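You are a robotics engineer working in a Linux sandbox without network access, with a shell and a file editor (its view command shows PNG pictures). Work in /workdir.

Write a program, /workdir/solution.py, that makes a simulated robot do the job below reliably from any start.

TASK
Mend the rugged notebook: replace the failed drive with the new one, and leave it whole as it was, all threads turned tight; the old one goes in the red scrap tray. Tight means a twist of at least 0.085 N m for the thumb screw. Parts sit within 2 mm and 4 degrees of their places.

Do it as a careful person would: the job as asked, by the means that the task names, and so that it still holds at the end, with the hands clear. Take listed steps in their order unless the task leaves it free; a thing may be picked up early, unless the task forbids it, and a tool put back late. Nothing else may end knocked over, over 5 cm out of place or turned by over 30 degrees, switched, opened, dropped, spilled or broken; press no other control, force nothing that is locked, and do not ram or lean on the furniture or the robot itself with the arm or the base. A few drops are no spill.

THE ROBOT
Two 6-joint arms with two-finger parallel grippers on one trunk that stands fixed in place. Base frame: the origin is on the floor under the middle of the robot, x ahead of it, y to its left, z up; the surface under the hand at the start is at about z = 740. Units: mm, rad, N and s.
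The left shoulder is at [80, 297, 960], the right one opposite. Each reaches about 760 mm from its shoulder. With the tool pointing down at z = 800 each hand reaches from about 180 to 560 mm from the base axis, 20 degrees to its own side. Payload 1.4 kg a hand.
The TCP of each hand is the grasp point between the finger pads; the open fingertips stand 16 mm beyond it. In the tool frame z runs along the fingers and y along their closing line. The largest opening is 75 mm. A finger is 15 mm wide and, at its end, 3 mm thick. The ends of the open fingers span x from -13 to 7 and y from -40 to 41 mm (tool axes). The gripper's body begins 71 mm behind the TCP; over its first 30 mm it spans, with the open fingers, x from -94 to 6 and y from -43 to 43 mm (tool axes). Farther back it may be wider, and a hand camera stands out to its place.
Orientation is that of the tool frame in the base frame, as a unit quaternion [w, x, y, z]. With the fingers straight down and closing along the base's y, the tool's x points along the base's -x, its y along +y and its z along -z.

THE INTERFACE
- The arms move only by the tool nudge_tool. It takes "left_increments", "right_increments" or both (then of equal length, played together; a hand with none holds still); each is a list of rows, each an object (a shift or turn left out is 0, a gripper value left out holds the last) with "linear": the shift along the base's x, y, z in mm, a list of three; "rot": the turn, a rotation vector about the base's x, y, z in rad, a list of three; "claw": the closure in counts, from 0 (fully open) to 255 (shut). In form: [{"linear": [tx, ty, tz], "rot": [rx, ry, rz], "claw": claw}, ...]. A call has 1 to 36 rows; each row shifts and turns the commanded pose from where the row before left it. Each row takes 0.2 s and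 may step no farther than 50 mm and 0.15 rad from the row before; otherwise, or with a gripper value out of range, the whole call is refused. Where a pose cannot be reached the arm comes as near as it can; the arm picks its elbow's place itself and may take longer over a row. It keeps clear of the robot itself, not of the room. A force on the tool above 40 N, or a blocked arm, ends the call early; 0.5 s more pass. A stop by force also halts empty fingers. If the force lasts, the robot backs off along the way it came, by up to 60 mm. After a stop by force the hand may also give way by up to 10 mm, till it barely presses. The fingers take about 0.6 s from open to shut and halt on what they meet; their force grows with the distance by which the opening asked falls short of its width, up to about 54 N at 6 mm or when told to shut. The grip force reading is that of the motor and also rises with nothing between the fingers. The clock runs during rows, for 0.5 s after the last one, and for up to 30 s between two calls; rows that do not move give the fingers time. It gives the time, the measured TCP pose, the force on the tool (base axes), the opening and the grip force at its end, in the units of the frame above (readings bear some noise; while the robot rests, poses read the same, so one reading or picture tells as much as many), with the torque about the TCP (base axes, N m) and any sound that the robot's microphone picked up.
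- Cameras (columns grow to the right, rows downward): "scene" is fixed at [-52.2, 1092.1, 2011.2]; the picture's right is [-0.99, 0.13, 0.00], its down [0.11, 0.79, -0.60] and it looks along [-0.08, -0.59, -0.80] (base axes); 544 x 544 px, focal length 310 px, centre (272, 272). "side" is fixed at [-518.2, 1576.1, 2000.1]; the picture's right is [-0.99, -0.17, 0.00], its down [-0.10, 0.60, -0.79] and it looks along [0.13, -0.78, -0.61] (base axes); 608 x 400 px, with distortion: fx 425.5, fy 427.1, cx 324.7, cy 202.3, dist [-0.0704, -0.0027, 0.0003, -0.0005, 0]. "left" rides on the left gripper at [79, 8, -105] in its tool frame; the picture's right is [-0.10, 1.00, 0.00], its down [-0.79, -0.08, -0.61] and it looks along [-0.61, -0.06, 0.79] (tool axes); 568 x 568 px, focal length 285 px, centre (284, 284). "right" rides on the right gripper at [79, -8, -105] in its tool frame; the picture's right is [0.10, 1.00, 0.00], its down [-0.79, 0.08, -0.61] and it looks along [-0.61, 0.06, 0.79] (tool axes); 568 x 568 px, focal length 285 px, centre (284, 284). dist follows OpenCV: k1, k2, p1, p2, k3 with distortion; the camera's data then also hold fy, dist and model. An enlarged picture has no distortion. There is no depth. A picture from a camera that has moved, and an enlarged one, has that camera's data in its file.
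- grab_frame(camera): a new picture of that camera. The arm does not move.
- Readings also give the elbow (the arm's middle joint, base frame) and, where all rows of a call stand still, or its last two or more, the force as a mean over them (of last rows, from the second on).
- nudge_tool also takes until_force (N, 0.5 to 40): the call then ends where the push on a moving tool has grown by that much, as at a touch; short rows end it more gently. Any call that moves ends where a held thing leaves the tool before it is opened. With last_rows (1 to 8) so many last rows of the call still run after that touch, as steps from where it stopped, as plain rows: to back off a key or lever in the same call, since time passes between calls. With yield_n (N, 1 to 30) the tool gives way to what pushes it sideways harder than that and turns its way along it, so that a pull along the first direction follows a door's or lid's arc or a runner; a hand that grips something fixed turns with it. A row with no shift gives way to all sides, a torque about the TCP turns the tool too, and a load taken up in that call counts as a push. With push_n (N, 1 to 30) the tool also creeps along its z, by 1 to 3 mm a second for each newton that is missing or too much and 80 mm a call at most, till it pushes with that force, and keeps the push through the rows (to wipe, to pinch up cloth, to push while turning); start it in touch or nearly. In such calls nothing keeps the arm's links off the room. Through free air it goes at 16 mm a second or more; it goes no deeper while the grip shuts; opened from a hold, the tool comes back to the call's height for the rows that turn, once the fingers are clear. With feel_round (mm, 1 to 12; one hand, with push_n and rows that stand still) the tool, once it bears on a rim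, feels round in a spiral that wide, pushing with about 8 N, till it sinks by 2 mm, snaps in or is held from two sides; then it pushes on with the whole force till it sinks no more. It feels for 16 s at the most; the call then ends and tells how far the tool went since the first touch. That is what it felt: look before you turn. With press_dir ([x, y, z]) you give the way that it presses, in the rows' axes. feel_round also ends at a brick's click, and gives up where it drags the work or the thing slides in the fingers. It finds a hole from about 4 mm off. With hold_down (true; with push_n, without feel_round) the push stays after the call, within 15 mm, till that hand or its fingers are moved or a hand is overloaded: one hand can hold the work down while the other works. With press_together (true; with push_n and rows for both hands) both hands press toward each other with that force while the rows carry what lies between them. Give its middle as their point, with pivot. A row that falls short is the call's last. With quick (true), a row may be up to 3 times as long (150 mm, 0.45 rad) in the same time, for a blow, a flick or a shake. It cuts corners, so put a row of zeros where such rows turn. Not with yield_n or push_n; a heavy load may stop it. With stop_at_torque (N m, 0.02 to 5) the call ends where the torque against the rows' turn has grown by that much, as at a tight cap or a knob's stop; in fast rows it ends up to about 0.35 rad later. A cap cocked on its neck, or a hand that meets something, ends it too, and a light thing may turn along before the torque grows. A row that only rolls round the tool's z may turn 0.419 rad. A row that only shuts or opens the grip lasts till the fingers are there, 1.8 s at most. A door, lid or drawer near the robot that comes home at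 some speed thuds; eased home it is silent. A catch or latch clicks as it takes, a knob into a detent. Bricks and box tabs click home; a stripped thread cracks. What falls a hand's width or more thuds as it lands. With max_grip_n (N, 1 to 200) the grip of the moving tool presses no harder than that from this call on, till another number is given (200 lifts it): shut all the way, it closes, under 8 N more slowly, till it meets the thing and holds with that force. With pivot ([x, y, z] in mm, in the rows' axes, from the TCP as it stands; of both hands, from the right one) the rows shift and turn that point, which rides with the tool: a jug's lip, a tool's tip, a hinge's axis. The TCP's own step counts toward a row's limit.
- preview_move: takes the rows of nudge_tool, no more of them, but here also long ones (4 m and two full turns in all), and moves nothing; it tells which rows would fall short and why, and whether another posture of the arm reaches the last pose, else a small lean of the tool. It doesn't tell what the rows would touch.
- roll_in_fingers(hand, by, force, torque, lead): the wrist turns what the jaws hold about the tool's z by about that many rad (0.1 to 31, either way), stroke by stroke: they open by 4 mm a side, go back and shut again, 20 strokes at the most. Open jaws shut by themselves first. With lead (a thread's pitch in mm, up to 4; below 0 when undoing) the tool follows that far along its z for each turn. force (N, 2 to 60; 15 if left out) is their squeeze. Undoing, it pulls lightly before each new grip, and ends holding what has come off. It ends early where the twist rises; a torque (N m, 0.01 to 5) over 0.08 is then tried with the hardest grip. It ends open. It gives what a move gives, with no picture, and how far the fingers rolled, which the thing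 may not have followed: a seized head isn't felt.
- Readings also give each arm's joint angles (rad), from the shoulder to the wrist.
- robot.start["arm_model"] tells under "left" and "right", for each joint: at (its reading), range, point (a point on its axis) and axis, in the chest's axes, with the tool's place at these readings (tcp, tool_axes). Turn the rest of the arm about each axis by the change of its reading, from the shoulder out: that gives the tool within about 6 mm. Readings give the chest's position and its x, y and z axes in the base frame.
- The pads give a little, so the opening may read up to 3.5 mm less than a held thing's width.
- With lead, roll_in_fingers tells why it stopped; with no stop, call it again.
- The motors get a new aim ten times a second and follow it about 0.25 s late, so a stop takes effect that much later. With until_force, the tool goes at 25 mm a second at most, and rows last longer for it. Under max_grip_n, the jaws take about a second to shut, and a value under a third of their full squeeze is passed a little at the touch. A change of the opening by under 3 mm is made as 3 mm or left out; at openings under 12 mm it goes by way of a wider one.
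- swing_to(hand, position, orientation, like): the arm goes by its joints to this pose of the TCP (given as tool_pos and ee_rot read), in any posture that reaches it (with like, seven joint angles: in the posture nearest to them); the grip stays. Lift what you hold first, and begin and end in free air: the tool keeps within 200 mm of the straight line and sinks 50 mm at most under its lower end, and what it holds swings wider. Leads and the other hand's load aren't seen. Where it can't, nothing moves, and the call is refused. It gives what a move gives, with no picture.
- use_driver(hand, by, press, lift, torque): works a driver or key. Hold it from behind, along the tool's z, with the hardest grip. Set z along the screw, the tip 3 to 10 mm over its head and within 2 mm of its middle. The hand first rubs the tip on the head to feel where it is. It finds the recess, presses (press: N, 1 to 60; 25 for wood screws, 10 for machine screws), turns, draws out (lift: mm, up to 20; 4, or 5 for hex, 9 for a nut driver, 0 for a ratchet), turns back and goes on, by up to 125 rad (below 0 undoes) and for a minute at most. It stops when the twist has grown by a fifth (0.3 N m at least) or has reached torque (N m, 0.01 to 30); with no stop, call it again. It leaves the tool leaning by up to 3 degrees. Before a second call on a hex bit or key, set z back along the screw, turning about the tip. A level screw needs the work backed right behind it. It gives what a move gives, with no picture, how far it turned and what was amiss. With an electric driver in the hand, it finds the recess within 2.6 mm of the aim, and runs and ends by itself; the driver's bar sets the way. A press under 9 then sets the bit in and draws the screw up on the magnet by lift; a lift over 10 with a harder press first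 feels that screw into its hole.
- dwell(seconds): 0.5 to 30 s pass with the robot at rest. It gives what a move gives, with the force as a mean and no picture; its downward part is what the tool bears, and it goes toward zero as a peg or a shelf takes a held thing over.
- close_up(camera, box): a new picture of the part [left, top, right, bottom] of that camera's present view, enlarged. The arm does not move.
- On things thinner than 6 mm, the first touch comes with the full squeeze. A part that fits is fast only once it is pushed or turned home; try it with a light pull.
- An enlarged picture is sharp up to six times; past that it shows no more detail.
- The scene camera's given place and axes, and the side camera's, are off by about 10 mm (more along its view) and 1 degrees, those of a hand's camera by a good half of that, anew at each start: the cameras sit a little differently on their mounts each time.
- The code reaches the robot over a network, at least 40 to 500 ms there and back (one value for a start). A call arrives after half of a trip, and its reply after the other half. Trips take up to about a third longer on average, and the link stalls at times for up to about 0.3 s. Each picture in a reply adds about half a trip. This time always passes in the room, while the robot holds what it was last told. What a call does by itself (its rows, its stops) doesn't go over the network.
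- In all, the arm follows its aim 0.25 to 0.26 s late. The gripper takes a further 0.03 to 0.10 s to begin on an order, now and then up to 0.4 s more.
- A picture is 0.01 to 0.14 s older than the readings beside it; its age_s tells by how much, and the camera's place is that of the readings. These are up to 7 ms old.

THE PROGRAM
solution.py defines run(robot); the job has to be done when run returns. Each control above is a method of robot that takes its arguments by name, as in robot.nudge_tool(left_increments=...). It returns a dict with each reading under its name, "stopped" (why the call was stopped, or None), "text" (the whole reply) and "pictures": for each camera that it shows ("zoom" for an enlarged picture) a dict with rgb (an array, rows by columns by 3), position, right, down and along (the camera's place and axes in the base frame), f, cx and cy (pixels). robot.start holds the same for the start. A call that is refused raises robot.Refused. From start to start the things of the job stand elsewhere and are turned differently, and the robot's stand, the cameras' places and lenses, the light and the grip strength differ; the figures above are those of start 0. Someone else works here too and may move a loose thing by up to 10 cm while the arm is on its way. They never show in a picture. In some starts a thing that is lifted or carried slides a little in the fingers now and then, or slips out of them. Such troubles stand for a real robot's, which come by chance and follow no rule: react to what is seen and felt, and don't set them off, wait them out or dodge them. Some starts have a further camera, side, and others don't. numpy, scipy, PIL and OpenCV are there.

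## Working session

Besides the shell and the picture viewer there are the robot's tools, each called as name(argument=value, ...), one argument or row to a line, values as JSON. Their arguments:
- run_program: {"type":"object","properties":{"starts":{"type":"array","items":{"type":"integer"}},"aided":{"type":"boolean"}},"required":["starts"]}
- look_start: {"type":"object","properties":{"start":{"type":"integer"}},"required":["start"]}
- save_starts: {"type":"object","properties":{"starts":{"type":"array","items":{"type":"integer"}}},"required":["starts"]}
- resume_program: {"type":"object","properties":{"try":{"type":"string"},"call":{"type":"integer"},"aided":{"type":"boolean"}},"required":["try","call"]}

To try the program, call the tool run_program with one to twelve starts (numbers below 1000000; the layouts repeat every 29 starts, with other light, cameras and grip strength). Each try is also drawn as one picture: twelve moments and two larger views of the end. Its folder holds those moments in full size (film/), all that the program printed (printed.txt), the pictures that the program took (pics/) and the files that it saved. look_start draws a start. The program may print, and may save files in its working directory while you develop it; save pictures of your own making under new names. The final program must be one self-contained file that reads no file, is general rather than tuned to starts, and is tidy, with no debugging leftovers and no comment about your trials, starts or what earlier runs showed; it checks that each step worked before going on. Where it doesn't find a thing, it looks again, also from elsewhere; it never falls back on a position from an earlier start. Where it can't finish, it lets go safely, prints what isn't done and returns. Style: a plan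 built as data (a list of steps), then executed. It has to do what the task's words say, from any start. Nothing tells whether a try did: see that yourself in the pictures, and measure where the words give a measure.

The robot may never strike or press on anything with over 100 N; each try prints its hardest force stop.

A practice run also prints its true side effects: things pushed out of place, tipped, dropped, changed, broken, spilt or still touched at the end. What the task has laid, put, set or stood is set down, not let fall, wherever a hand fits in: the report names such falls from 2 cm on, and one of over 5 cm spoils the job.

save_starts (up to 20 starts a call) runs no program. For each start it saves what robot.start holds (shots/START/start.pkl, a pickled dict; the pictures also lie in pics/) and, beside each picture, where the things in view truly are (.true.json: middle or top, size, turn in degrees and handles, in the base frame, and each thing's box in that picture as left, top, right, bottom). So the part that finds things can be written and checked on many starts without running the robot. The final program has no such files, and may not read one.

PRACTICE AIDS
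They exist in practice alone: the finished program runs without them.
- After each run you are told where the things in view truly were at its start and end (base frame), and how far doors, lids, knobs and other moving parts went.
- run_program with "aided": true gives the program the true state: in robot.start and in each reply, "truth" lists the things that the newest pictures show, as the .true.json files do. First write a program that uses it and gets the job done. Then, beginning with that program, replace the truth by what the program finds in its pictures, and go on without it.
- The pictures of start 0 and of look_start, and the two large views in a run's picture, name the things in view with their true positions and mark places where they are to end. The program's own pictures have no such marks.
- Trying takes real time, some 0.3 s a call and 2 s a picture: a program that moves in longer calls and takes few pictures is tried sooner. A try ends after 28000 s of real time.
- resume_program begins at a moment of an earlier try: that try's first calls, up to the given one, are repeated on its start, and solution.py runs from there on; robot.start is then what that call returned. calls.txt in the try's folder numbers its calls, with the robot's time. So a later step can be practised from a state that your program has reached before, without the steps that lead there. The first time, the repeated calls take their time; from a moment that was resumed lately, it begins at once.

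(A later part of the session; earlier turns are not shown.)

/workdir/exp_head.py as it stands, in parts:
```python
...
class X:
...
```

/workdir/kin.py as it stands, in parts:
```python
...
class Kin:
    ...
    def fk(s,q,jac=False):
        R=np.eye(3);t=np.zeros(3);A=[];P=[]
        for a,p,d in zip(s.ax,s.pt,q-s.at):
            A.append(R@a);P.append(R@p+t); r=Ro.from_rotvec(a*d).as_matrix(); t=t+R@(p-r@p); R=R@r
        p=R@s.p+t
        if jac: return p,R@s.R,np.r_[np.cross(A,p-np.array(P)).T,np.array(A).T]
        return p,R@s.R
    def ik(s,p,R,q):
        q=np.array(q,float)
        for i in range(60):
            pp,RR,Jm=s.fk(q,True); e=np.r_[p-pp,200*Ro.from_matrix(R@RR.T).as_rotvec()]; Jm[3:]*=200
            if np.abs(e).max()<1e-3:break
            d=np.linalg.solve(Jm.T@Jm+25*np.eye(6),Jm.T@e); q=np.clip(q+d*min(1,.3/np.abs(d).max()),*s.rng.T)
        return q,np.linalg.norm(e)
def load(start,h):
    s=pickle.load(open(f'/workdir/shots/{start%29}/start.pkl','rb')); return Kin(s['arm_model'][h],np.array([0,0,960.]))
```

```bash
cd /workdir; cat > an2.py <<'E'
from dev import *
import kin
D=pickle.load(open('/tmp/err.pkl','rb'))
for st in (1,0,19):
    K=kin.load(st,'left'); X=[];print('start',st)
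    L=pickle.load(open(f'runs/009_start{st}/log.pkl','rb')); Q=[(l['r']['time_s'],np.array(l['r']['left_joint angles'])[kin.J]) for l in L if l['tag']=='move']
    play={}; z=np.zeros(6)
    for (t0,a),(t1,b) in zip(Q,Q[1:]): z=np.clip(z-(b-a)/.003,-1,1); play[t1]=z
    for d in D:
        if d['st']!=st: continue
        q0=np.array(d['r']['left_joint angles'])[kin.J]; q,_=K.ik(d['Tr'][:3,3],d['Tr'][:3,:3],q0); Jm=K.fk(q,True)[2]; R=d['Tr'][:3,:3]
        X.append(dict(b=gap(d['Tt'],d['Tr']),joint=Jm,base=np.eye(6)[:,:3],toolr=np.vstack([0*R,R]),toolt=np.vstack([R,0*R]),play=Jm*play[d['r']['time_s']],sag=(Jm*Jm[2]/400)[:,1:4]))
    for names in (['base','toolr','play'],['base','toolr','toolt','play'],['base','joint','play'],['base','joint','toolr','toolt','play'],['base','toolr','toolt','sag','play']):
        A=np.vstack([np.hstack([x[n] for n in names]) for x in X]); b=np.hstack([x['b'] for x in X]); w=np.tile([1,1,1,200,200,200],len(X))
        pr=np.hstack([np.full(X[0][n].shape[1],dict(base=5,toolt=3,toolr=.05,joint=.01,play=.005,sag=.01)[n]) for n in names])
        s=np.linalg.solve((A.T*w**2)@A/.09+np.diag(1/pr**2),(A.T*w**2)@b/.09); print(names,np.round(np.where(pr<1,s*1000,s),1),'res',(A@s-b).reshape(-1,6).std(0)*[1,1,1,57,57,57])
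E
python3 an2.py
```

```text
start 1
['base', 'toolr', 'play'] [ -1.1   3.4   0.6 -13.7  12.5  13.    2.5   0.7   0.5   1.1  -1.8   2.4] res [0.94 0.79 0.87 0.34 0.41 0.12]
['base', 'toolr', 'toolt', 'play'] [  0.6   2.2  -0.6 -13.6  12.9  13.    1.5   1.   -2.    2.2   0.9   0.2   0.6  -3.2   2.4] res [0.34 0.68 0.66 0.34 0.4  0.13]
['base', 'joint', 'play'] [  3.3  -1.8   2.7  -2.1  -4.9  12.4   8.5  13.5 -14.1   2.9   0.1   0.3   0.8   1.    1.1] res [0.63 0.53 0.39 0.14 0.06 0.08]
['base', 'joint', 'toolr', 'toolt', 'play'] [ 5.4 -0.4  2.3  2.7 -0.8 14.1  5.8 12.1 -0.8 -3.2 -3.4  8.7  0.4  1.  -2.5  2.9  0.5  0.2  0.4  0.5  1. ] res [0.24 0.23 0.31 0.1  0.07 0.09]
['base', 'toolr', 'toolt', 'sag', 'play'] [  4.8   0.6   5.  -13.   -2.2  12.1   0.6   1.2  -2.1  -4.3 -24.8  33.7   2.8   1.6   0.6   1.1  -0.    1.3] res [0.3  0.26 0.44 0.16 0.27 0.09]
start 0
['base', 'toolr', 'play'] [ -1.5   0.3   1.9 -15.8  11.6 -36.7   2.3   1.3   0.8   1.3   0.4   1.3] res [0.53 0.62 0.62 0.16 0.32 0.07]
['base', 'toolr', 'toolt', 'play'] [ -0.    1.1   0.4 -15.7  11.8 -36.8   0.7  -1.2  -1.9   2.3   1.2   0.6   0.8  -0.4   1.6] res [0.18 0.29 0.5  0.16 0.31 0.07]
['base', 'joint', 'play'] [ 0.2 -2.   3.6 -1.1  2.7  0.5  6.4 17.5 35.5  2.9  0.4  0.5  0.8  2.5  0.6] res [0.53 0.42 0.37 0.16 0.2  0.07]
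['base', 'joint', 'toolr', 'toolt', 'play'] [  0.7   1.1   0.8   4.8   1.6   1.3   2.1  13.7   2.2  -6.2   6.3 -39.    0.1  -1.2  -2.5   2.6   0.6   0.3   0.4   0.8   1.2] res [0.19 0.23 0.34 0.09 0.07 0.07]
['base', 'toolr', 'toolt', 'sag', 'play'] [  0.9   0.8   1.8 -16.3   8.5 -36.7   0.4  -1.   -2.7  -2.1  -6.   21.1   2.5   1.5   0.8   1.1   0.2   1.3] res [0.23 0.26 0.42 0.15 0.3  0.07]
start 19
['base', 'toolr', 'play'] [-1.4  2.2  1.8 17.3 -1.3 64.4  3.2 -1.3  0.6  1.   3.2  0.6] res [1.48 1.01 0.93 0.3  0.44 0.15]
['base', 'toolr', 'toolt', 'play'] [-1.5 -0.1 -2.5 17.3 -1.1 64.5 -1.3  2.8 -4.2  3.3 -1.2 -0.2  0.2  2.7  0.3] res [0.23 0.38 0.8  0.3  0.45 0.15]
['base', 'joint', 'play'] [ -2.4   0.5   5.2  -6.6   2.9   9.7 -17.  -22.3 -71.1   2.8   0.4   0.4   0.8   1.7   0.7] res [0.51 0.38 0.41 0.12 0.08 0.11]
['base', 'joint', 'toolr', 'toolt', 'play'] [ -2.3   0.9   2.3  -5.9   5.    4.9 -15.1 -22.8  -4.2  -0.8   1.1  66.2  -0.2   3.2  -2.8   2.9   0.4   0.2   0.3   1.    0.8] res [0.23 0.31 0.38 0.11 0.08 0.11]
['base', 'toolr', 'toolt', 'sag', 'play'] [ -3.6   0.9  -1.4  17.7  -0.1  64.6  -0.6   2.6  -2.1  -4.9  17.8 -48.8   3.2  -1.3  -0.5  -0.5   2.5   0.4] res [0.27 0.42 0.68 0.26 0.44 0.15]
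```

```bash
cd /workdir && ls -la . src runs && cat kin.py && cat exp_head.py
```

```text
.:
total 76
drwxr-xr-x  7 agent agent 4096 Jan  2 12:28 .
drwxr-xr-x 22 root  root  4096 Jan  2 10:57 ..
-rw-r--r--  1 agent agent 1082 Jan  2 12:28 an.py
-rw-r--r--  1 agent agent 1402 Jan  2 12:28 an2.py
-rw-r--r--  1 agent agent 2961 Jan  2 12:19 ba.py
-rw-r--r--  1 agent agent 3847 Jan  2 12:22 dev.py
-rw-r--r--  1 agent agent  796 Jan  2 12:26 e.py
-rw-r--r--  1 agent agent 1419 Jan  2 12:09 exp_head.py
-rw-r--r--  1 agent agent 1243 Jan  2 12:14 kin.py
-rw-r--r--  1 agent agent 2091 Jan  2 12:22 m1.py
-rw-r--r--  1 agent agent  538 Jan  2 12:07 mont.py
drwxr-xr-x  2 agent agent 4096 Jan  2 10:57 pics
drwxr-xr-x 18 agent agent 4096 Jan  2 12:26 runs
drwxr-xr-x 31 agent agent 4096 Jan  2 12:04 shots
-rw-r--r--  1 agent agent 2215 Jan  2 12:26 solution.py
drwxr-xr-x  2 agent agent 4096 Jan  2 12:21 src
drwxr-xr-x  3 agent agent 4096 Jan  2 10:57 start0
-rw-r--r--  1 agent agent  518 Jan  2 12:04 summ.py

runs:
total 72
drwxr-xr-x 18 agent agent 4096 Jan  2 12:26 .
drwxr-xr-x  7 agent agent 4096 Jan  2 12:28 ..
drwxr-xr-x  4 agent agent 4096 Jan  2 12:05 003_start1
drwxr-xr-x  4 agent agent 4096 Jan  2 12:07 004_start1
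drwxr-xr-x  4 agent agent 4096 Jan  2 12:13 005_start1
drwxr-xr-x  4 agent agent 4096 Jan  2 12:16 006_start1
drwxr-xr-x  4 agent agent 4096 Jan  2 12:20 007_start0
drwxr-xr-x  4 agent agent 4096 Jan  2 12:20 007_start1
drwxr-xr-x  4 agent agent 4096 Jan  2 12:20 007_start10
drwxr-xr-x  4 agent agent 4096 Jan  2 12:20 007_start13
drwxr-xr-x  4 agent agent 4096 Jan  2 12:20 007_start19
drwxr-xr-x  4 agent agent 4096 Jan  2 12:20 007_start2
drwxr-xr-x  4 agent agent 4096 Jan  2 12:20 007_start26
drwxr-xr-x  4 agent agent 4096 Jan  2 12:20 007_start4
drwxr-xr-x  4 agent agent 4096 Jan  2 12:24 008_start1
drwxr-xr-x  4 agent agent 4096 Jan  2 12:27 009_start0
drwxr-xr-x  4 agent agent 4096 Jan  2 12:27 009_start1
drwxr-xr-x  4 agent agent 4096 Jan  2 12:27 009_start19

src:
total 36
drwxr-xr-x 2 agent agent 4096 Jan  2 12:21 .
drwxr-xr-x 7 agent agent 4096 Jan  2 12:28 ..
-rw-r--r-- 1 agent agent   52 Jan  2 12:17 const0.py
-rw-r--r-- 1 agent agent  798 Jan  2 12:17 geom.py
-rw-r--r-- 1 agent agent  153 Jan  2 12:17 head.py
-rw-r--r-- 1 agent agent  564 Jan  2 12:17 model.py
-rw-r--r-- 1 agent agent 1288 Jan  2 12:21 mount.py
-rw-r--r-- 1 agent agent 7521 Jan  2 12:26 vision.py
import numpy as np,pickle
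from scipy.spatial.transform import Rotation as Ro
J=[0,1,3,4,5,6]
class Kin:
    def __init__(s,m,chest):
        s.at=np.array(m['at'])[J]; s.pt=np.array(m['point'])[J]+chest; s.ax=np.array(m['axis'])[J]; s.ax/=np.linalg.norm(s.ax,axis=1)[:,None]
        s.rng=np.array(m['range'])[J]; s.p=np.array(m['tcp'])+chest; s.R=Ro.from_matrix(np.array(m['tool_axes']).T).as_matrix()
    def fk(s,q,jac=False):
        R=np.eye(3);t=np.zeros(3);A=[];P=[]
        for a,p,d in zip(s.ax,s.pt,q-s.at):
            A.append(R@a);P.append(R@p+t); r=Ro.from_rotvec(a*d).as_matrix(); t=t+R@(p-r@p); R=R@r
        p=R@s.p+t
        if jac: return p,R@s.R,np.r_[np.cross(A,p-np.array(P)).T,np.array(A).T]
        return p,R@s.R
    def ik(s,p,R,q):
        q=np.array(q,float)
        for i in range(60):
            pp,RR,Jm=s.fk(q,True); e=np.r_[p-pp,200*Ro.from_matrix(R@RR.T).as_rotvec()]; Jm[3:]*=200
            if np.abs(e).max()<1e-3:break
            d=np.linalg.solve(Jm.T@Jm+25*np.eye(6),Jm.T@e); q=np.clip(q+d*min(1,.3/np.abs(d).max()),*s.rng.T)
        return q,np.linalg.norm(e)
def load(start,h):
    s=pickle.load(open(f'/workdir/shots/{start%29}/start.pkl','rb')); return Kin(s['arm_model'][h],np.array([0,0,960.]))
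import numpy as np, json, pickle
from scipy.spatial.transform import Rotation as Ro
def Rq(q): return Ro.from_quat([q[1],q[2],q[3],q[0]])
DOWN=Rq([0,0,1,0])
class X:
    def __init__(s,robot):
        s.robot=robot; st=robot.start; s.log=[]
        s.cmd={h:[np.array(st[h+'_tool_pos']),Rq(st[h+'_ee_rot'])] for h in('left','right')}
    def rec(s,tag,r):
        s.log.append(dict(tag=tag,cmd={h:(s.cmd[h][0].tolist(),s.cmd[h][1].as_quat().tolist()) for h in s.cmd},r={k:v for k,v in r.items() if k not in('text',)}))
    def move(s,h,p,R,claw=None,n=None,still=0,tag='move',**kw):
        p0,R0=s.cmd[h]; d=np.array(p)-p0; rv=(R*R0.inv()).as_rotvec()
        n=n or int(max(np.linalg.norm(d)/25,np.linalg.norm(rv)/0.1))+1
        rows=[{'linear':(d/n).tolist(),'rot':(rv/n).tolist()} for _ in range(n)]+[{'linear':[0,0,0]} for _ in range(still)]
        if claw is not None:
            for r in rows:r['claw']=claw
        r=s.robot.nudge_tool(**{h+'_increments':rows},**kw)
        s.cmd[h]=[np.array(p,float),R]; s.rec(tag,r)
        return r
    def pic(s,h,tag='pic'):
        r=s.robot.grab_frame(camera=h); s.rec(tag,r); return r['pictures'][h]
    def zoom(s,h,box,tag='zoom'):
        r=s.robot.close_up(camera=h,box=box); s.rec(tag,r); return r['pictures']['zoom']
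    def save(s): pickle.dump(s.log,open('log.pkl','wb'))
def ori(yaw,tilt): return Ro.from_rotvec([0,0,yaw])*Ro.from_rotvec([0,-tilt,0])*DOWN
```

```bash
cd /workdir && for f in src/*.py dev.py; do echo "#### $f"; cat $f; done
```

```text
#### src/const0.py
SIDE_SHADE = 0.6
EDGE_RISE = 0.05
PIXEL_DOUBT = 2.0
#### src/geom.py
# ---------------------------------------------------------------- poses (4 x 4 matrices, mm)

def pose(position=(0, 0, 0), rotvec=(0, 0, 0)):
    T = np.eye(4)
    T[:3, :3] = cv2.Rodrigues(np.array(rotvec, float))[0]
    T[:3, 3] = position
    return T


def rotvec(T):
    return Rotation.from_matrix(T[:3, :3]).as_rotvec()


def apply(T, points):
    return np.asarray(points, float) @ T[:3, :3].T + T[:3, 3]


def gap(A, B):
    """Shift and turn, in the base's axes, that lead from pose B to pose A."""
    return np.r_[A[:3, 3] - B[:3, 3], rotvec(A[:3, :3] @ B[:3, :3].T)]


def moved(T, step):
    """Pose T shifted and turned about its own origin, in the base's axes."""
    step = np.r_[step, np.zeros(6 - len(step))]
    return pose(T[:3, 3] + step[:3], step[3:]) @ pose(-T[:3, 3]) @ T
#### src/head.py
import cv2
import numpy as np
from numpy.linalg import inv, norm
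from scipy.ndimage import map_coordinates
from scipy.spatial.transform import Rotation

#### src/model.py
def boxes(*rows):
    return np.array([(*r, 1)[:8] for r in rows], float)

def finger_points(side, opening):
    w = opening / 2
    return [np.array([(x, side * (w + y), z) for x, y, z in hull]) for hull in (
        [(7, 0, 17), (-7, 0, 17), (7, 3.5, 17), (-7, 3.5, 17), (7, 0, -15), (-34, 0, -15), (7, 8, -15), (-34, 8, -15)],
        [(7, 0, -15), (-34, 0, -15), (7, 8, -15), (-34, 8, -15), (7, 0, -62), (-94, 0, -62), (7, 30, -52), (-94, 30, -52), (7, 30, -75)])]

BODY = np.array([(x, y, z) for x in (8, -94) for y in (-60, 60) for z in (-56, -130)], float)
#### src/mount.py
def fingertips(view):
    """The pixels of the two fingertips, which stand dark before a light ground; None if they don't."""
    grey = cv2.GaussianBlur(view.rgb.mean(2), (0, 0), 1.0)
    dark, light = np.percentile(grey[int(0.6 * len(grey)):], 15), np.percentile(grey[len(grey) // 3:len(grey) // 2], 70)
    count, labels, stats, _ = cv2.connectedComponentsWithStats((grey < (dark + light) / 2).astype(np.uint8))
    rooted = [k for k in range(1, count) if stats[k, 1] + stats[k, 3] == len(grey) and stats[k, 4] > 2000]
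    fingers = np.isin(labels, rooted)
    tops = np.where(fingers.any(0), fingers.argmax(0), len(grey))
    tips = []
    for _ in range(2):
        column = tops.argmin()
        row, reach = tops[column], int(view.f / 16)
        if not 8 < row < 0.7 * len(grey):
            return None
        left = max(column - reach // 3, 0)
        patch = grey[row - 4:row + 5, left:column + reach // 3]
        cover = np.clip((np.median(patch[0]) - patch) / (np.median(patch[0]) - patch.min()), 0, 1)
        cover[cover < 0.15] = 0
        tips.append([left + cover.sum(0) @ np.arange(cover.shape[1]) / cover.sum(), row + 4.5 - np.sort(cover.sum(0))[-3:].mean()])
        tops[max(column - 2 * reach, 0):column + 2 * reach] = len(grey)
    return np.array(sorted(tips))
#### src/vision.py
# ---------------------------------------------------------------- seeing: models of boxes fitted to a picture's edges

class View:
    """A picture of a hand camera: its lens, its pixels, and what the gripper hides."""

    def __init__(self, picture):
        self.f, self.centre = picture["f"], np.array([picture["cx"], picture["cy"]]) - 0.5
        self.rgb = np.asarray(picture["rgb"], np.float32)
        self.size = np.array(self.rgb.shape[1::-1])
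        self.light = cv2.GaussianBlur(self.rgb, (0, 0), 0.7).mean(2)
        self.hidden = np.zeros(self.light.shape, np.uint8)

    def pixels(self, points):
        return points[..., :2] / np.maximum(points[..., 2:], 1) * self.f + self.centre

    def rays(self, pixels):
        return np.concatenate([(pixels - self.centre) / self.f, np.ones_like(pixels[..., :1])], -1)

    def hide(self, points, margin=4):
        hull = cv2.convexHull(np.clip(self.pixels(points), -5000, 5000).astype(np.int32))
        cv2.fillConvexPoly(self.hidden, hull, 1)
        cv2.polylines(self.hidden, [hull], True, 1, 2 * margin)

    def shows(self, pixels, margin=4):
        inside = ((pixels > margin) & (pixels < self.size - 1 - margin)).all(-1)
        at = np.clip(pixels, 0, self.size - 1).astype(int)
        return inside & (self.hidden[at[..., 1], at[..., 0]] == 0)

    def sample(self, image, pixels):
        return map_coordinates(image, [pixels[..., 1], pixels[..., 0]], order=1, mode="nearest")


def cast(rays, scene):
    """Depth and shade of what each ray from the camera meets first; scene: (boxes, pose in the camera) pairs."""
    depth, shade = np.full(len(rays), 1e5), np.full(len(rays), np.nan)
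    for boxes, T in scene:
        origin, way = -T[:3, 3] @ T[:3, :3], 1 / (rays @ T[:3, :3] + 1e-9)
        for box in boxes:
            a, b = (box[0:6:2] - origin) * way, (box[1:6:2] - origin) * way
            enter = np.minimum(a, b)
            near = enter.max(1)
            hit = (near < np.maximum(a, b).min(1)) & (near > 0) & (near < depth)
            depth[hit] = near[hit]
            shade[hit] = box[6] * np.where(enter[hit, 2] == near[hit], 1, SIDE_SHADE)
    return depth, shade


def box_edges(boxes, spacing):
    """Points along the edges of the boxes that have sharp ones, with each edge's direction and box."""
    points, ways, owners = [], [], []
    for number, box in enumerate(boxes):
        span = box[:6].reshape(3, 2)
        for axis in range(3 * int(box[7])):
            low, high = span[axis]
            if high - low < 3:
                continue
            count = max(int((high - low) / spacing), 2)
            one, two = (axis + 1) % 3, (axis + 2) % 3
            for u in span[one]:
                for v in span[two]:
                    line = np.empty((count, 3))
                    line[:, axis], line[:, one], line[:, two] = np.linspace(low, high, 2 * count + 1)[1::2], u, v
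                    if span[2, 1] - span[2, 0] > 0.6 or line[0, 2] == span[2, 1]:
                        points.append(line)
                        ways.append(np.tile(np.eye(3)[axis], (count, 1)))
                        owners.append(np.full(count, number))
    return np.concatenate(points), np.concatenate(ways), np.concatenate(owners)


def normals(view, points, ways, T):
    at = apply(T, points)
    along = view.pixels(at + ways @ T[:3, :3].T * 0.1) - view.pixels(at)
    return along[:, ::-1] * [1, -1] / (norm(along, axis=1, keepdims=True) + 1e-9)


def visible_edges(view, boxes, T, others, spacing=3.0):
    """The edge points that the picture should show, turned so that their normals point to the lighter side."""
    points, ways, owners = box_edges(boxes, spacing)
    at = apply(T, points)
    keep = (at[:, 2] > 20) & view.shows(view.pixels(at))
    points, ways, owners, at = points[keep], ways[keep], owners[keep], at[keep]
    pixels, across = view.pixels(at), normals(view, points, ways, T)
    offsets = np.array([-2.0, -0.1, 0.1, 2.0])[:, None, None]
    depth, shade = cast(view.rays(pixels + offsets * across).reshape(-1, 3), [(boxes, T)] + others)
    depth, shade = depth.reshape(4, -1), np.log(shade.reshape(4, -1))
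    near, far = shade[2] - shade[1], shade[3] - shade[0]
    keep = (np.abs(depth[1:3].min(0) - at[:, 2]) < 0.7) & (np.abs(near) > 0.25) & (np.abs(far - near) < 0.6 * np.abs(near))
    return points[keep], ways[keep] * np.sign(near[keep, None]), owners[keep]


def edge_strength(view, pixels, across, steps):
    """The rise of the light across each edge point, at these steps along its normal."""
    spots = pixels[:, None] + steps[:, None] * across[:, None]
    along = across[:, None, ::-1] * [1, -1]
    after, before = (sum(view.sample(view.light, spots + side * across[:, None] + k * along) for k in (-1.5, 0, 1.5))
                     for side in (0.7, -0.7))
    return (after - before) / (after.mean(1, keepdims=True) + 36)


def nearest_edges(view, pixels, across, reach):
    """How far each edge point lies from the picture's edge along its normal; nan where there is none."""
    steps = np.arange(-reach - 1, reach + 1.01, 0.5)
    rise = edge_strength(view, pixels, across, steps)
    before, peak, after = rise[:, :-2], rise[:, 1:-1], rise[:, 2:]
    merit = np.where((peak >= before) & (peak > after) & (peak > EDGE_RISE),
                     np.minimum(peak, 0.3) * np.exp(-0.5 * (steps[1:-1] / reach) ** 2), 0)
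    best = np.arange(len(pixels)), merit.argmax(1)
    fraction = 0.25 * (before[best] - after[best]) / np.minimum(before[best] + after[best] - 2 * peak[best], -1e-9)
    return np.where(merit[best] > 0, steps[1:-1][best[1]] + fraction, np.nan)


def best_of(view, points, ways, poses):
    """The poses in the order of how well their edges meet those of the picture."""
    smooth = np.log(cv2.GaussianBlur(view.light, (0, 0), 1.3) + 12)
    slope = np.dstack([cv2.Sobel(smooth, cv2.CV_32F, 1, 0), cv2.Sobel(smooth, cv2.CV_32F, 0, 1)]) / 8
    slope /= norm(slope, axis=2, keepdims=True) + 0.025
    slope[view.hidden > 0] = 0
    slope[[0, -1]], slope[:, [0, -1]] = 0, 0
    thin = max(len(points) // 250, 1)
    points, ways, scores = points[::thin], ways[::thin], []
    for T in poses:
        at = np.clip(np.round(view.pixels(apply(T, points))), 0, view.size - 1).astype(int)
        scores.append((np.maximum((slope[at[:, 1], at[:, 0]] * normals(view, points, ways, T)).sum(1), 0) ** 2).mean())
    return [poses[k] for k in np.argsort(scores)[::-1]]


def refine(view, points, ways, place, x, spread, reaches):
    """Fits the parameters x of a pose place(x), drawn toward zero by their spread, to the picture's edges."""
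    for reach in reaches:
        T = place(x)
        pixels, across = view.pixels(apply(T, points)), normals(view, points, ways, T)
        miss = nearest_edges(view, pixels, across, reach)
        found = np.isfinite(miss) & view.shows(pixels, 2)
        slopes = np.stack([((view.pixels(apply(place(x + 1e-4 * unit), points)) - pixels) * across).sum(1) / 1e-4
                           for unit in np.eye(len(x))], 1)[found]
        miss, step = miss[found], np.zeros(len(x))
        for width in (reach, reach / 2, reach / 4):
            weight = 1 / (1 + ((miss - slopes @ step) / max(width, 0.5)) ** 2) ** 2 / PIXEL_DOUBT ** 2
            knowledge = slopes.T * weight @ slopes + np.eye(len(x))
            step = np.linalg.solve(knowledge, slopes.T * weight @ miss - x)
        x = x + step
    met = int((np.abs(miss - slopes @ step) < 1).sum())
    return x, met, inv(knowledge) * np.outer(spread, spread)
#### dev.py
import glob,json,pickle,os
from PIL import Image
for f in ['head','const0','geom','vision','model']: exec(open(f'/workdir/src/{f}.py').read())
np.set_printoptions(precision=2,suppress=True,linewidth=200)
def loadpic(fn):
    c=json.load(open(fn[:-4]+'.json')); c['rgb']=np.array(Image.open(fn).convert('RGB')); return c
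def campose(c):
    T=np.eye(4); T[:3,:3]=Rotation.from_matrix(np.array([c['right'],c['down'],c['along']]).T).as_matrix(); T[:3,3]=c['position']; return T
def toolpose(r,h):
    q=r[h+'_ee_rot']; T=np.eye(4); T[:3,:3]=Rotation.from_quat([*q[1:],q[0]]).as_matrix(); T[:3,3]=r[h+'_tool_pos']; return T
def overlay(view,sets,k=2):
    im=cv2.resize(np.clip(255*(view.rgb/255)**0.7,0,255).astype(np.uint8),None,fx=k,fy=k,interpolation=cv2.INTER_CUBIC)
    im[cv2.resize(view.hidden,None,fx=k,fy=k)>0,2]//=2
    for pts,ways,T in sets:
        px=view.pixels(apply(T,pts)); m=nearest_edges(view,px,normals(view,pts,ways,T),2)
        for p,e in zip(px,m):
            col=(255,0,0) if not np.isfinite(e) else (0,255,0) if abs(e)<.6 else (255,200,0)
            cv2.circle(im,tuple(np.round(((p+.5)*k-.5)*16).astype(int)),16,col,-1,cv2.LINE_AA,4)
    return im[::-1,::-1]
def ortho(view,T,z,x0,x1,y0,y1,k=4,grid=10):
    # T: part pose in camera. picture: up = +x, left = +y
    X,Y=np.meshgrid(np.arange(x1,x0,-1/k),np.arange(y1,y0,-1/k),indexing='ij')
    P=apply(T,np.dstack([X,Y,np.full_like(X,z)])); px=view.pixels(P).astype(np.float32)
    im=cv2.remap(np.clip(255*(view.rgb/255)**0.7,0,255).astype(np.uint8),px[...,0],px[...,1],cv2.INTER_CUBIC)
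    ok=view.shows(px,1)&(P[...,2]>5)
    return im,ok,P[...,2]
def gridded(im,x0,x1,y0,y1,k,grid=10):
    im=im.copy()
    for x in range(int(np.ceil(x0/grid))*grid,x1,grid):
        r=int(round((x1-x)*k)); cv2.putText(im,str(x),(0,r+4),0,.35,(255,0,255))
        for y in range(int(np.ceil(y0/grid))*grid,y1,grid):
            c=int(round((y1-y)*k)); cv2.drawMarker(im,(c,r),(255,0,255),cv2.MARKER_CROSS,4,1)
    for y in range(int(np.ceil(y0/grid))*grid,y1,grid):
        if k*grid>=35 or y%(2*grid)==0: cv2.putText(im,str(y),(int((y1-y)*k)-10,10),0,.35,(255,0,255))
    return im
def save(im,fn='/tmp/a.png'): Image.fromarray(np.ascontiguousarray(im)).save(fn)
def hide_gripper(view,mount,opening,margin=5):
    C=inv(mount)
    for side in(1,-1):
        for h in finger_points(side,opening): view.hide(apply(C,h),margin)
    view.hide(apply(C,BODY),margin)
def fitcam(view,bx,T0,others=(),search=.12,spread=np.array([10,10,10,.05,.05,.05]),reaches=(8,5,3,2,2)):
    # T0: part pose in camera
    k=view.f/285
    if search:
        pts,ways,_=visible_edges(view,bx,T0,list(others))
        g=np.arange(-search,search+1e-6,.008)
        c=best_of(view,pts,ways,[pose(rotvec=(a,b,r))@T0 for a in g for b in g for r in np.arange(-search/2,search/2+.001,.03)])[:1]
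    else: c=[T0]
    T=c[0]
    for rr in (reaches,(2,2)):
        pts,ways,own=visible_edges(view,bx,T,list(others),3/k); T1=T
        place=lambda x: pose(x[:3]*spread[:3],x[3:]*spread[3:])@T1
        x,met,cov=refine(view,pts,ways,place,np.zeros(6),spread,rr); T=place(x)
    return T,met,len(pts),(pts,ways,T)
from scipy.optimize import least_squares
exec(open('/workdir/src/mount.py').read())
def mount_of(st,h):
    L=pickle.load(open(f'/workdir/runs/007_start{st}/log.pkl','rb')); Z=[(l,L[i-1]['r']) for i,l in enumerate(L) if l['tag']=='zoom'][3*(h=='right'):][:2]; obs=[]
    for l,r in Z:
        c=l['r']['pictures']['zoom']; v=View(c); obs.append((r[h+'_opening'],v.rays(fingertips(v))[:,:2])); M=inv(toolpose(r,h))@campose(c)
    def res(x):
        C=inv(moved(M,x)); r=[]
        for w,o in obs:
            p=apply(C,[[6,s*(w/2+1.57),15.5] for s in(-1,1)]); r+=list(((p[:,:2]/p[:,2:]-o)*1400).ravel())
        return np.r_[r,x[:3]/6,x[3:]/.01]
    return moved(M,least_squares(res,np.zeros(6)).x),M
```

```bash
cd /workdir && cat m1.py ba.py an2.py e.py; python3 -c "
import pickle;print(pickle.load(open('/tmp/m2.pkl','rb')))"; nproc; free -g
```

```text
from ba import *
def model(p):
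    return dict(
    chassis=boxes((-p.cx,p.cx,p.ry,p.cy,746,p.cz,140),(-p.cx,p.cx,-p.cy,-p.ry,746,p.cz,140),(p.r1,p.cx,-p.ry,p.ry,746,p.cz,140),(-p.cx,p.f1,-p.ry,p.ry,746,p.cz,140),
       (p.m0,p.r0,-p.ry,p.ry,746,p.cz,140),(p.f1,p.m0,p.ey,p.ry,746,p.cz,140),(p.f1,p.m0,-p.ry,-p.ey,746,p.cz,140),(-100,100,-120,120,746,782,20,0),
       (-122,122,-160,160,740,746,60,0),(-200,135,-400,400,700,740,90,0),
       *[(a*100-9.5,a*100+9.5,b*138-9.5,b*138+9.5,746,796,30,0) for a in(-1,1) for b in (-1,1)],(p.j0,p.j1,p.j2,p.j3,p.cz,p.cz+.1,200)),
    cover=boxes((-35,87,-118,118,783,p.vz,60),(p.l0,p.l1,p.l2,p.l3,p.vz,p.vz+.1,200),(p.h0,p.h1,-p.hy,p.hy,p.vz,p.hz,40),(-24,14,62,112,p.vz,p.vz+.1,50,0),(66,86,78,98,783,795,60,0),(66,86,-98,-78,783,795,60,0)),
    battery=boxes((p.b0,p.b1,-p.by,p.by,768,p.bz,55),(p.y0,p.y1,-p.yy,p.yy,p.bz,p.bz+.1,170),(p.b1,p.tx,p.t0,p.t1,p.tz0,p.tz1,55),(p.b1,p.tx,-p.t1,-p.t0,p.tz0,p.tz1,55)))
P=dict(cx=107,cy=145,cz=786,ry=119.5,r0=-36.5,r1=88.5,f1=-99,m0=-45,ey=106,j0=90,j1=103,j2=37,j3=83,vz=786,l0=-11,l1=11,l2=-100,l3=-44,h0=20.5,h1=31.5,hy=32,hz=796,b0=-98,b1=-46,by=105,bz=796,y0=-79.5,y1=-65,yy=60.5,t0=36,t1=54,tz0=787,tz1=789,tx=-26)
M,M0=mount_of(1,'left')
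if __name__=='__main__':
    B=model(NS(**P)); bx=np.vstack(list(B.values())); NB=pose((435,165,0)); views=[]
    for run,n,o in [('006_start1',n,75) for n in ['017','022','028','033','039','044']]+[('005_start1','227',0),('004_start1','024',75),('004_start1','030',75)]:
        vs,C=group(run,n,M,o,3); C=C@inv(M0)@M; T,met,N,st=fitcam(vs[0],bx,inv(C)@NB,search=.05)
        views.append(dict(vs=vs,T={0:T},parts={0:list(B)},C=C,n=n,met=(met,N)))
    P=bundle(model,P,[k for k in P if k not in('bz','by','b0')],views,rounds=(3,2,2,2,1.5,1.5,1.5,1.5))
    for V in views: print(V['n'],V['met'],gap(NB@inv(V['T'][0])@inv(M),V['C']@inv(M))*[1,1,1,57,57,57])
    pickle.dump((P,views),open('/tmp/m1.pkl','wb'))
    V=views[2]; ims=[overlay(V['vs'][k],V['sets'][k],1) for k in (1,2)]+[overlay(views[1]['vs'][1],views[1]['sets'][1],1)]
    save(np.hstack(ims))
from dev import *
from types import SimpleNamespace as NS
def bundle(model,P,free,views,rounds=(4,3,2,2,1.5,1.5),prior=3.0,verbose=True):
    # model(NS)-> dict part->boxes ; views: list of dict(vs=[View,...] sharing one camera, parts={name: key}, ) ; poses dict key->T (part in camera)
    P=dict(P)
    for reach in rounds:
        B=model(NS(**P)); dB=[{n:b-B[n] for n,b in model(NS(**{**P,k:P[k]+1})).items()} for k in free]
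        keys=[(i,k) for i,V in enumerate(views) for k in V['T']]; n=len(free)+6*len(keys); H=np.zeros((n,n)); g=np.zeros(n); tot=0;good=0
        for i,V in enumerate(views):
            V['sets']={}
            for vi,v in enumerate(V['vs']):
                k=v.f/285
                for key,names in V['parts'].items():
                    T=V['T'][key]; bx=np.vstack([B[a] for a in names]); others=[(np.vstack([B[a] for a in nn]),V['T'][kk]) for kk,nn in V['parts'].items() if kk!=key]
                    pts,ways,own=visible_edges(v,bx,T,others,3/k)
                    V['sets'].setdefault(vi,[]).append((pts,ways,T))
                    if len(pts)==0: continue
                    px=v.pixels(apply(T,pts)); ac=normals(v,pts,ways,T); m=nearest_edges(v,px,ac,reach*k); ok=np.isfinite(m); tot+=len(m); good+=(np.abs(m[ok])<k*.5).sum()
                    pts,px,ac,m,own=pts[ok],px[ok],ac[ok],m[ok],own[ok]
                    lo,hi=bx[own,0:6:2],bx[own,1:6:2]; fr=(pts-lo)/np.maximum(hi-lo,1e-6)
                    Jm=np.zeros((len(m),n))
                    for j,d in enumerate(dB):
                        d=np.vstack([d[a] for a in names])[own]; dp=d[:,0:6:2]*(1-fr)+d[:,1:6:2]*fr
                        if np.any(dp): Jm[:,j]=((v.pixels(apply(T,pts+dp*1e-3))-px)*ac).sum(1)*1e3
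                    o=len(free)+6*keys.index((i,key))
                    for j in range(6):
                        e=np.eye(6)[j]*1e-4; Jm[:,o+j]=((v.pixels(apply(T@pose(e[:3],e[3:]/100),pts))-px)*ac).sum(1)*1e4
                    w=1/(1+(m/(k*reach/3))**2)**2/k
                    H+=Jm.T*w@Jm; g+=Jm.T*w@m
        H+=np.diag(np.r_[np.full(len(free),1/prior**2),np.full(6*len(keys),.01)]); d=np.linalg.solve(H,g)
        for j,k in enumerate(free): P[k]+=d[j]
        for j,(i,k) in enumerate(keys):
            e=d[len(free)+6*j:][:6]; views[i]['T'][k]=views[i]['T'][k]@pose(e[:3],e[3:]/100)
        if verbose: print('round',reach,good,tot,end='; ')
    sd=np.sqrt(np.diag(inv(H)))
    print(); print(' '.join(f'{k}={P[k]:.2f}({sd[j]:.1f})' for j,k in enumerate(free)))
    return P
def group(run,n,M,opening,margin=10):
    # picture n and the zooms that follow it
    fs=sorted(glob.glob(f'runs/{run}/pics/*.png')); i=[k for k,f in enumerate(fs) if os.path.basename(f).startswith(n+'_')][0]; L=[fs[i]]
    for f in fs[i+1:]:
        if 'zoom' not in f: break
        L.append(f)
    vs=[]
    for f in L:
        v=View(loadpic(f)); hide_gripper(v,M,opening,int(margin*v.f/285)); vs.append(v)
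    return vs,campose(loadpic(L[0]))
from dev import *
import kin
D=pickle.load(open('/tmp/err.pkl','rb'))
for st in (1,0,19):
    K=kin.load(st,'left'); X=[];print('start',st)
    L=pickle.load(open(f'runs/009_start{st}/log.pkl','rb')); Q=[(l['r']['time_s'],np.array(l['r']['left_joint angles'])[kin.J]) for l in L if l['tag']=='move']
    play={}; z=np.zeros(6)
    for (t0,a),(t1,b) in zip(Q,Q[1:]): z=np.clip(z-(b-a)/.003,-1,1); play[t1]=z
    for d in D:
        if d['st']!=st: continue
        q0=np.array(d['r']['left_joint angles'])[kin.J]; q,_=K.ik(d['Tr'][:3,3],d['Tr'][:3,:3],q0); Jm=K.fk(q,True)[2]; R=d['Tr'][:3,:3]
        X.append(dict(b=gap(d['Tt'],d['Tr']),joint=Jm,base=np.eye(6)[:,:3],toolr=np.vstack([0*R,R]),toolt=np.vstack([R,0*R]),play=Jm*play[d['r']['time_s']],sag=(Jm*Jm[2]/400)[:,1:4]))
    for names in (['base','toolr','play'],['base','toolr','toolt','play'],['base','joint','play'],['base','joint','toolr','toolt','play'],['base','toolr','toolt','sag','play']):
        A=np.vstack([np.hstack([x[n] for n in names]) for x in X]); b=np.hstack([x['b'] for x in X]); w=np.tile([1,1,1,200,200,200],len(X))
        pr=np.hstack([np.full(X[0][n].shape[1],dict(base=5,toolt=3,toolr=.05,joint=.01,play=.005,sag=.01)[n]) for n in names])
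        s=np.linalg.solve((A.T*w**2)@A/.09+np.diag(1/pr**2),(A.T*w**2)@b/.09); print(names,np.round(np.where(pr<1,s*1000,s),1),'res',(A@s-b).reshape(-1,6).std(0)*[1,1,1,57,57,57])
NBS={0:(535,215),1:(435,165),19:(485,115)}
def run(robot):
    x=X(robot); rng=np.random.default_rng(1)
    nb=[t['centre'] for t in robot.start['truth'] if t['name']=='service cover'][0]; nb=np.array([nb[0]-26,nb[1],0])
    x.move('right',[250,-250,1000],DOWN)
    x.move('left',nb+[-40,0,930],ori(0,.3))
    for k in range(14):
        yaw=rng.uniform(-1.5,1.0); tilt=rng.uniform(.3,.55) if abs(yaw)<1 else rng.uniform(0,.2)
        P=nb+[rng.uniform(-30,20) if abs(yaw)<1 else rng.uniform(-70,-30),rng.uniform(-40,80),rng.uniform(850,890)]
        x.move('left',P,ori(yaw,tilt),still=3); x.pic('left')
        if k%2: continue
        for j in range(2):
            x.move('left',P+rng.normal(size=3)*8,Ro.from_rotvec(rng.normal(size=3)*.04)*ori(yaw,tilt),still=3); x.pic('left')
    x.save()
({'cx': np.float64(106.98721429933997), 'cy': np.float64(145.2294157294743), 'cz': np.float64(787.6344705292225), 'ry': np.float64(119.72908208393518), 'r0': np.float64(-36.3233172086545), 'r1': np.float64(88.74192142508426), 'f1': np.float64(-100.0254517677669), 'm0': np.float64(-44.15657042260258), 'ey': np.float64(107.1677398276834), 'j0': np.float64(90.58324023763231), 'j1': np.float64(104.01486734639691), 'j2': np.float64(36.91951237216565), 'j3': np.float64(83.15973687557594), 'vz': np.float64(787.8197464557635), 'l0': np.float64(-11.118273613843838), 'l1': np.float64(11.249635951912506), 'l2': np.float64(-100.15273028981723), 'l3': np.float64(-43.837423387196246), 'h0': np.float64(20.57079316239495), 'h1': np.float64(32.38882419933893), 'hy': np.float64(31.65453379617241), 'hz': np.float64(796.2522156075601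), 'b0': np.float64(-97.9450542558862), 'b1': np.float64(-45.857590960087855), 'by': np.float64(105.09863246753933), 'bz': np.float64(795.7611666923228), 'y0': np.float64(-79.18642489956599), 'y1': np.float64(-64.64319386170483), 'yy': np.float64(61.42442298444367), 't0': np.float64(36.108684203357846), 't1': np.float64(53.97634650099727), 'tz0': np.float64(787.4788331608978), 'tz1': np.float64(791.4394859146156), 'tx': np.float64(-25.865196799837147)}, None)
2
               total        used        free      shared  buff/cache   available
Mem:               3           0           2           0           0           3
Swap:              0           0           0
```

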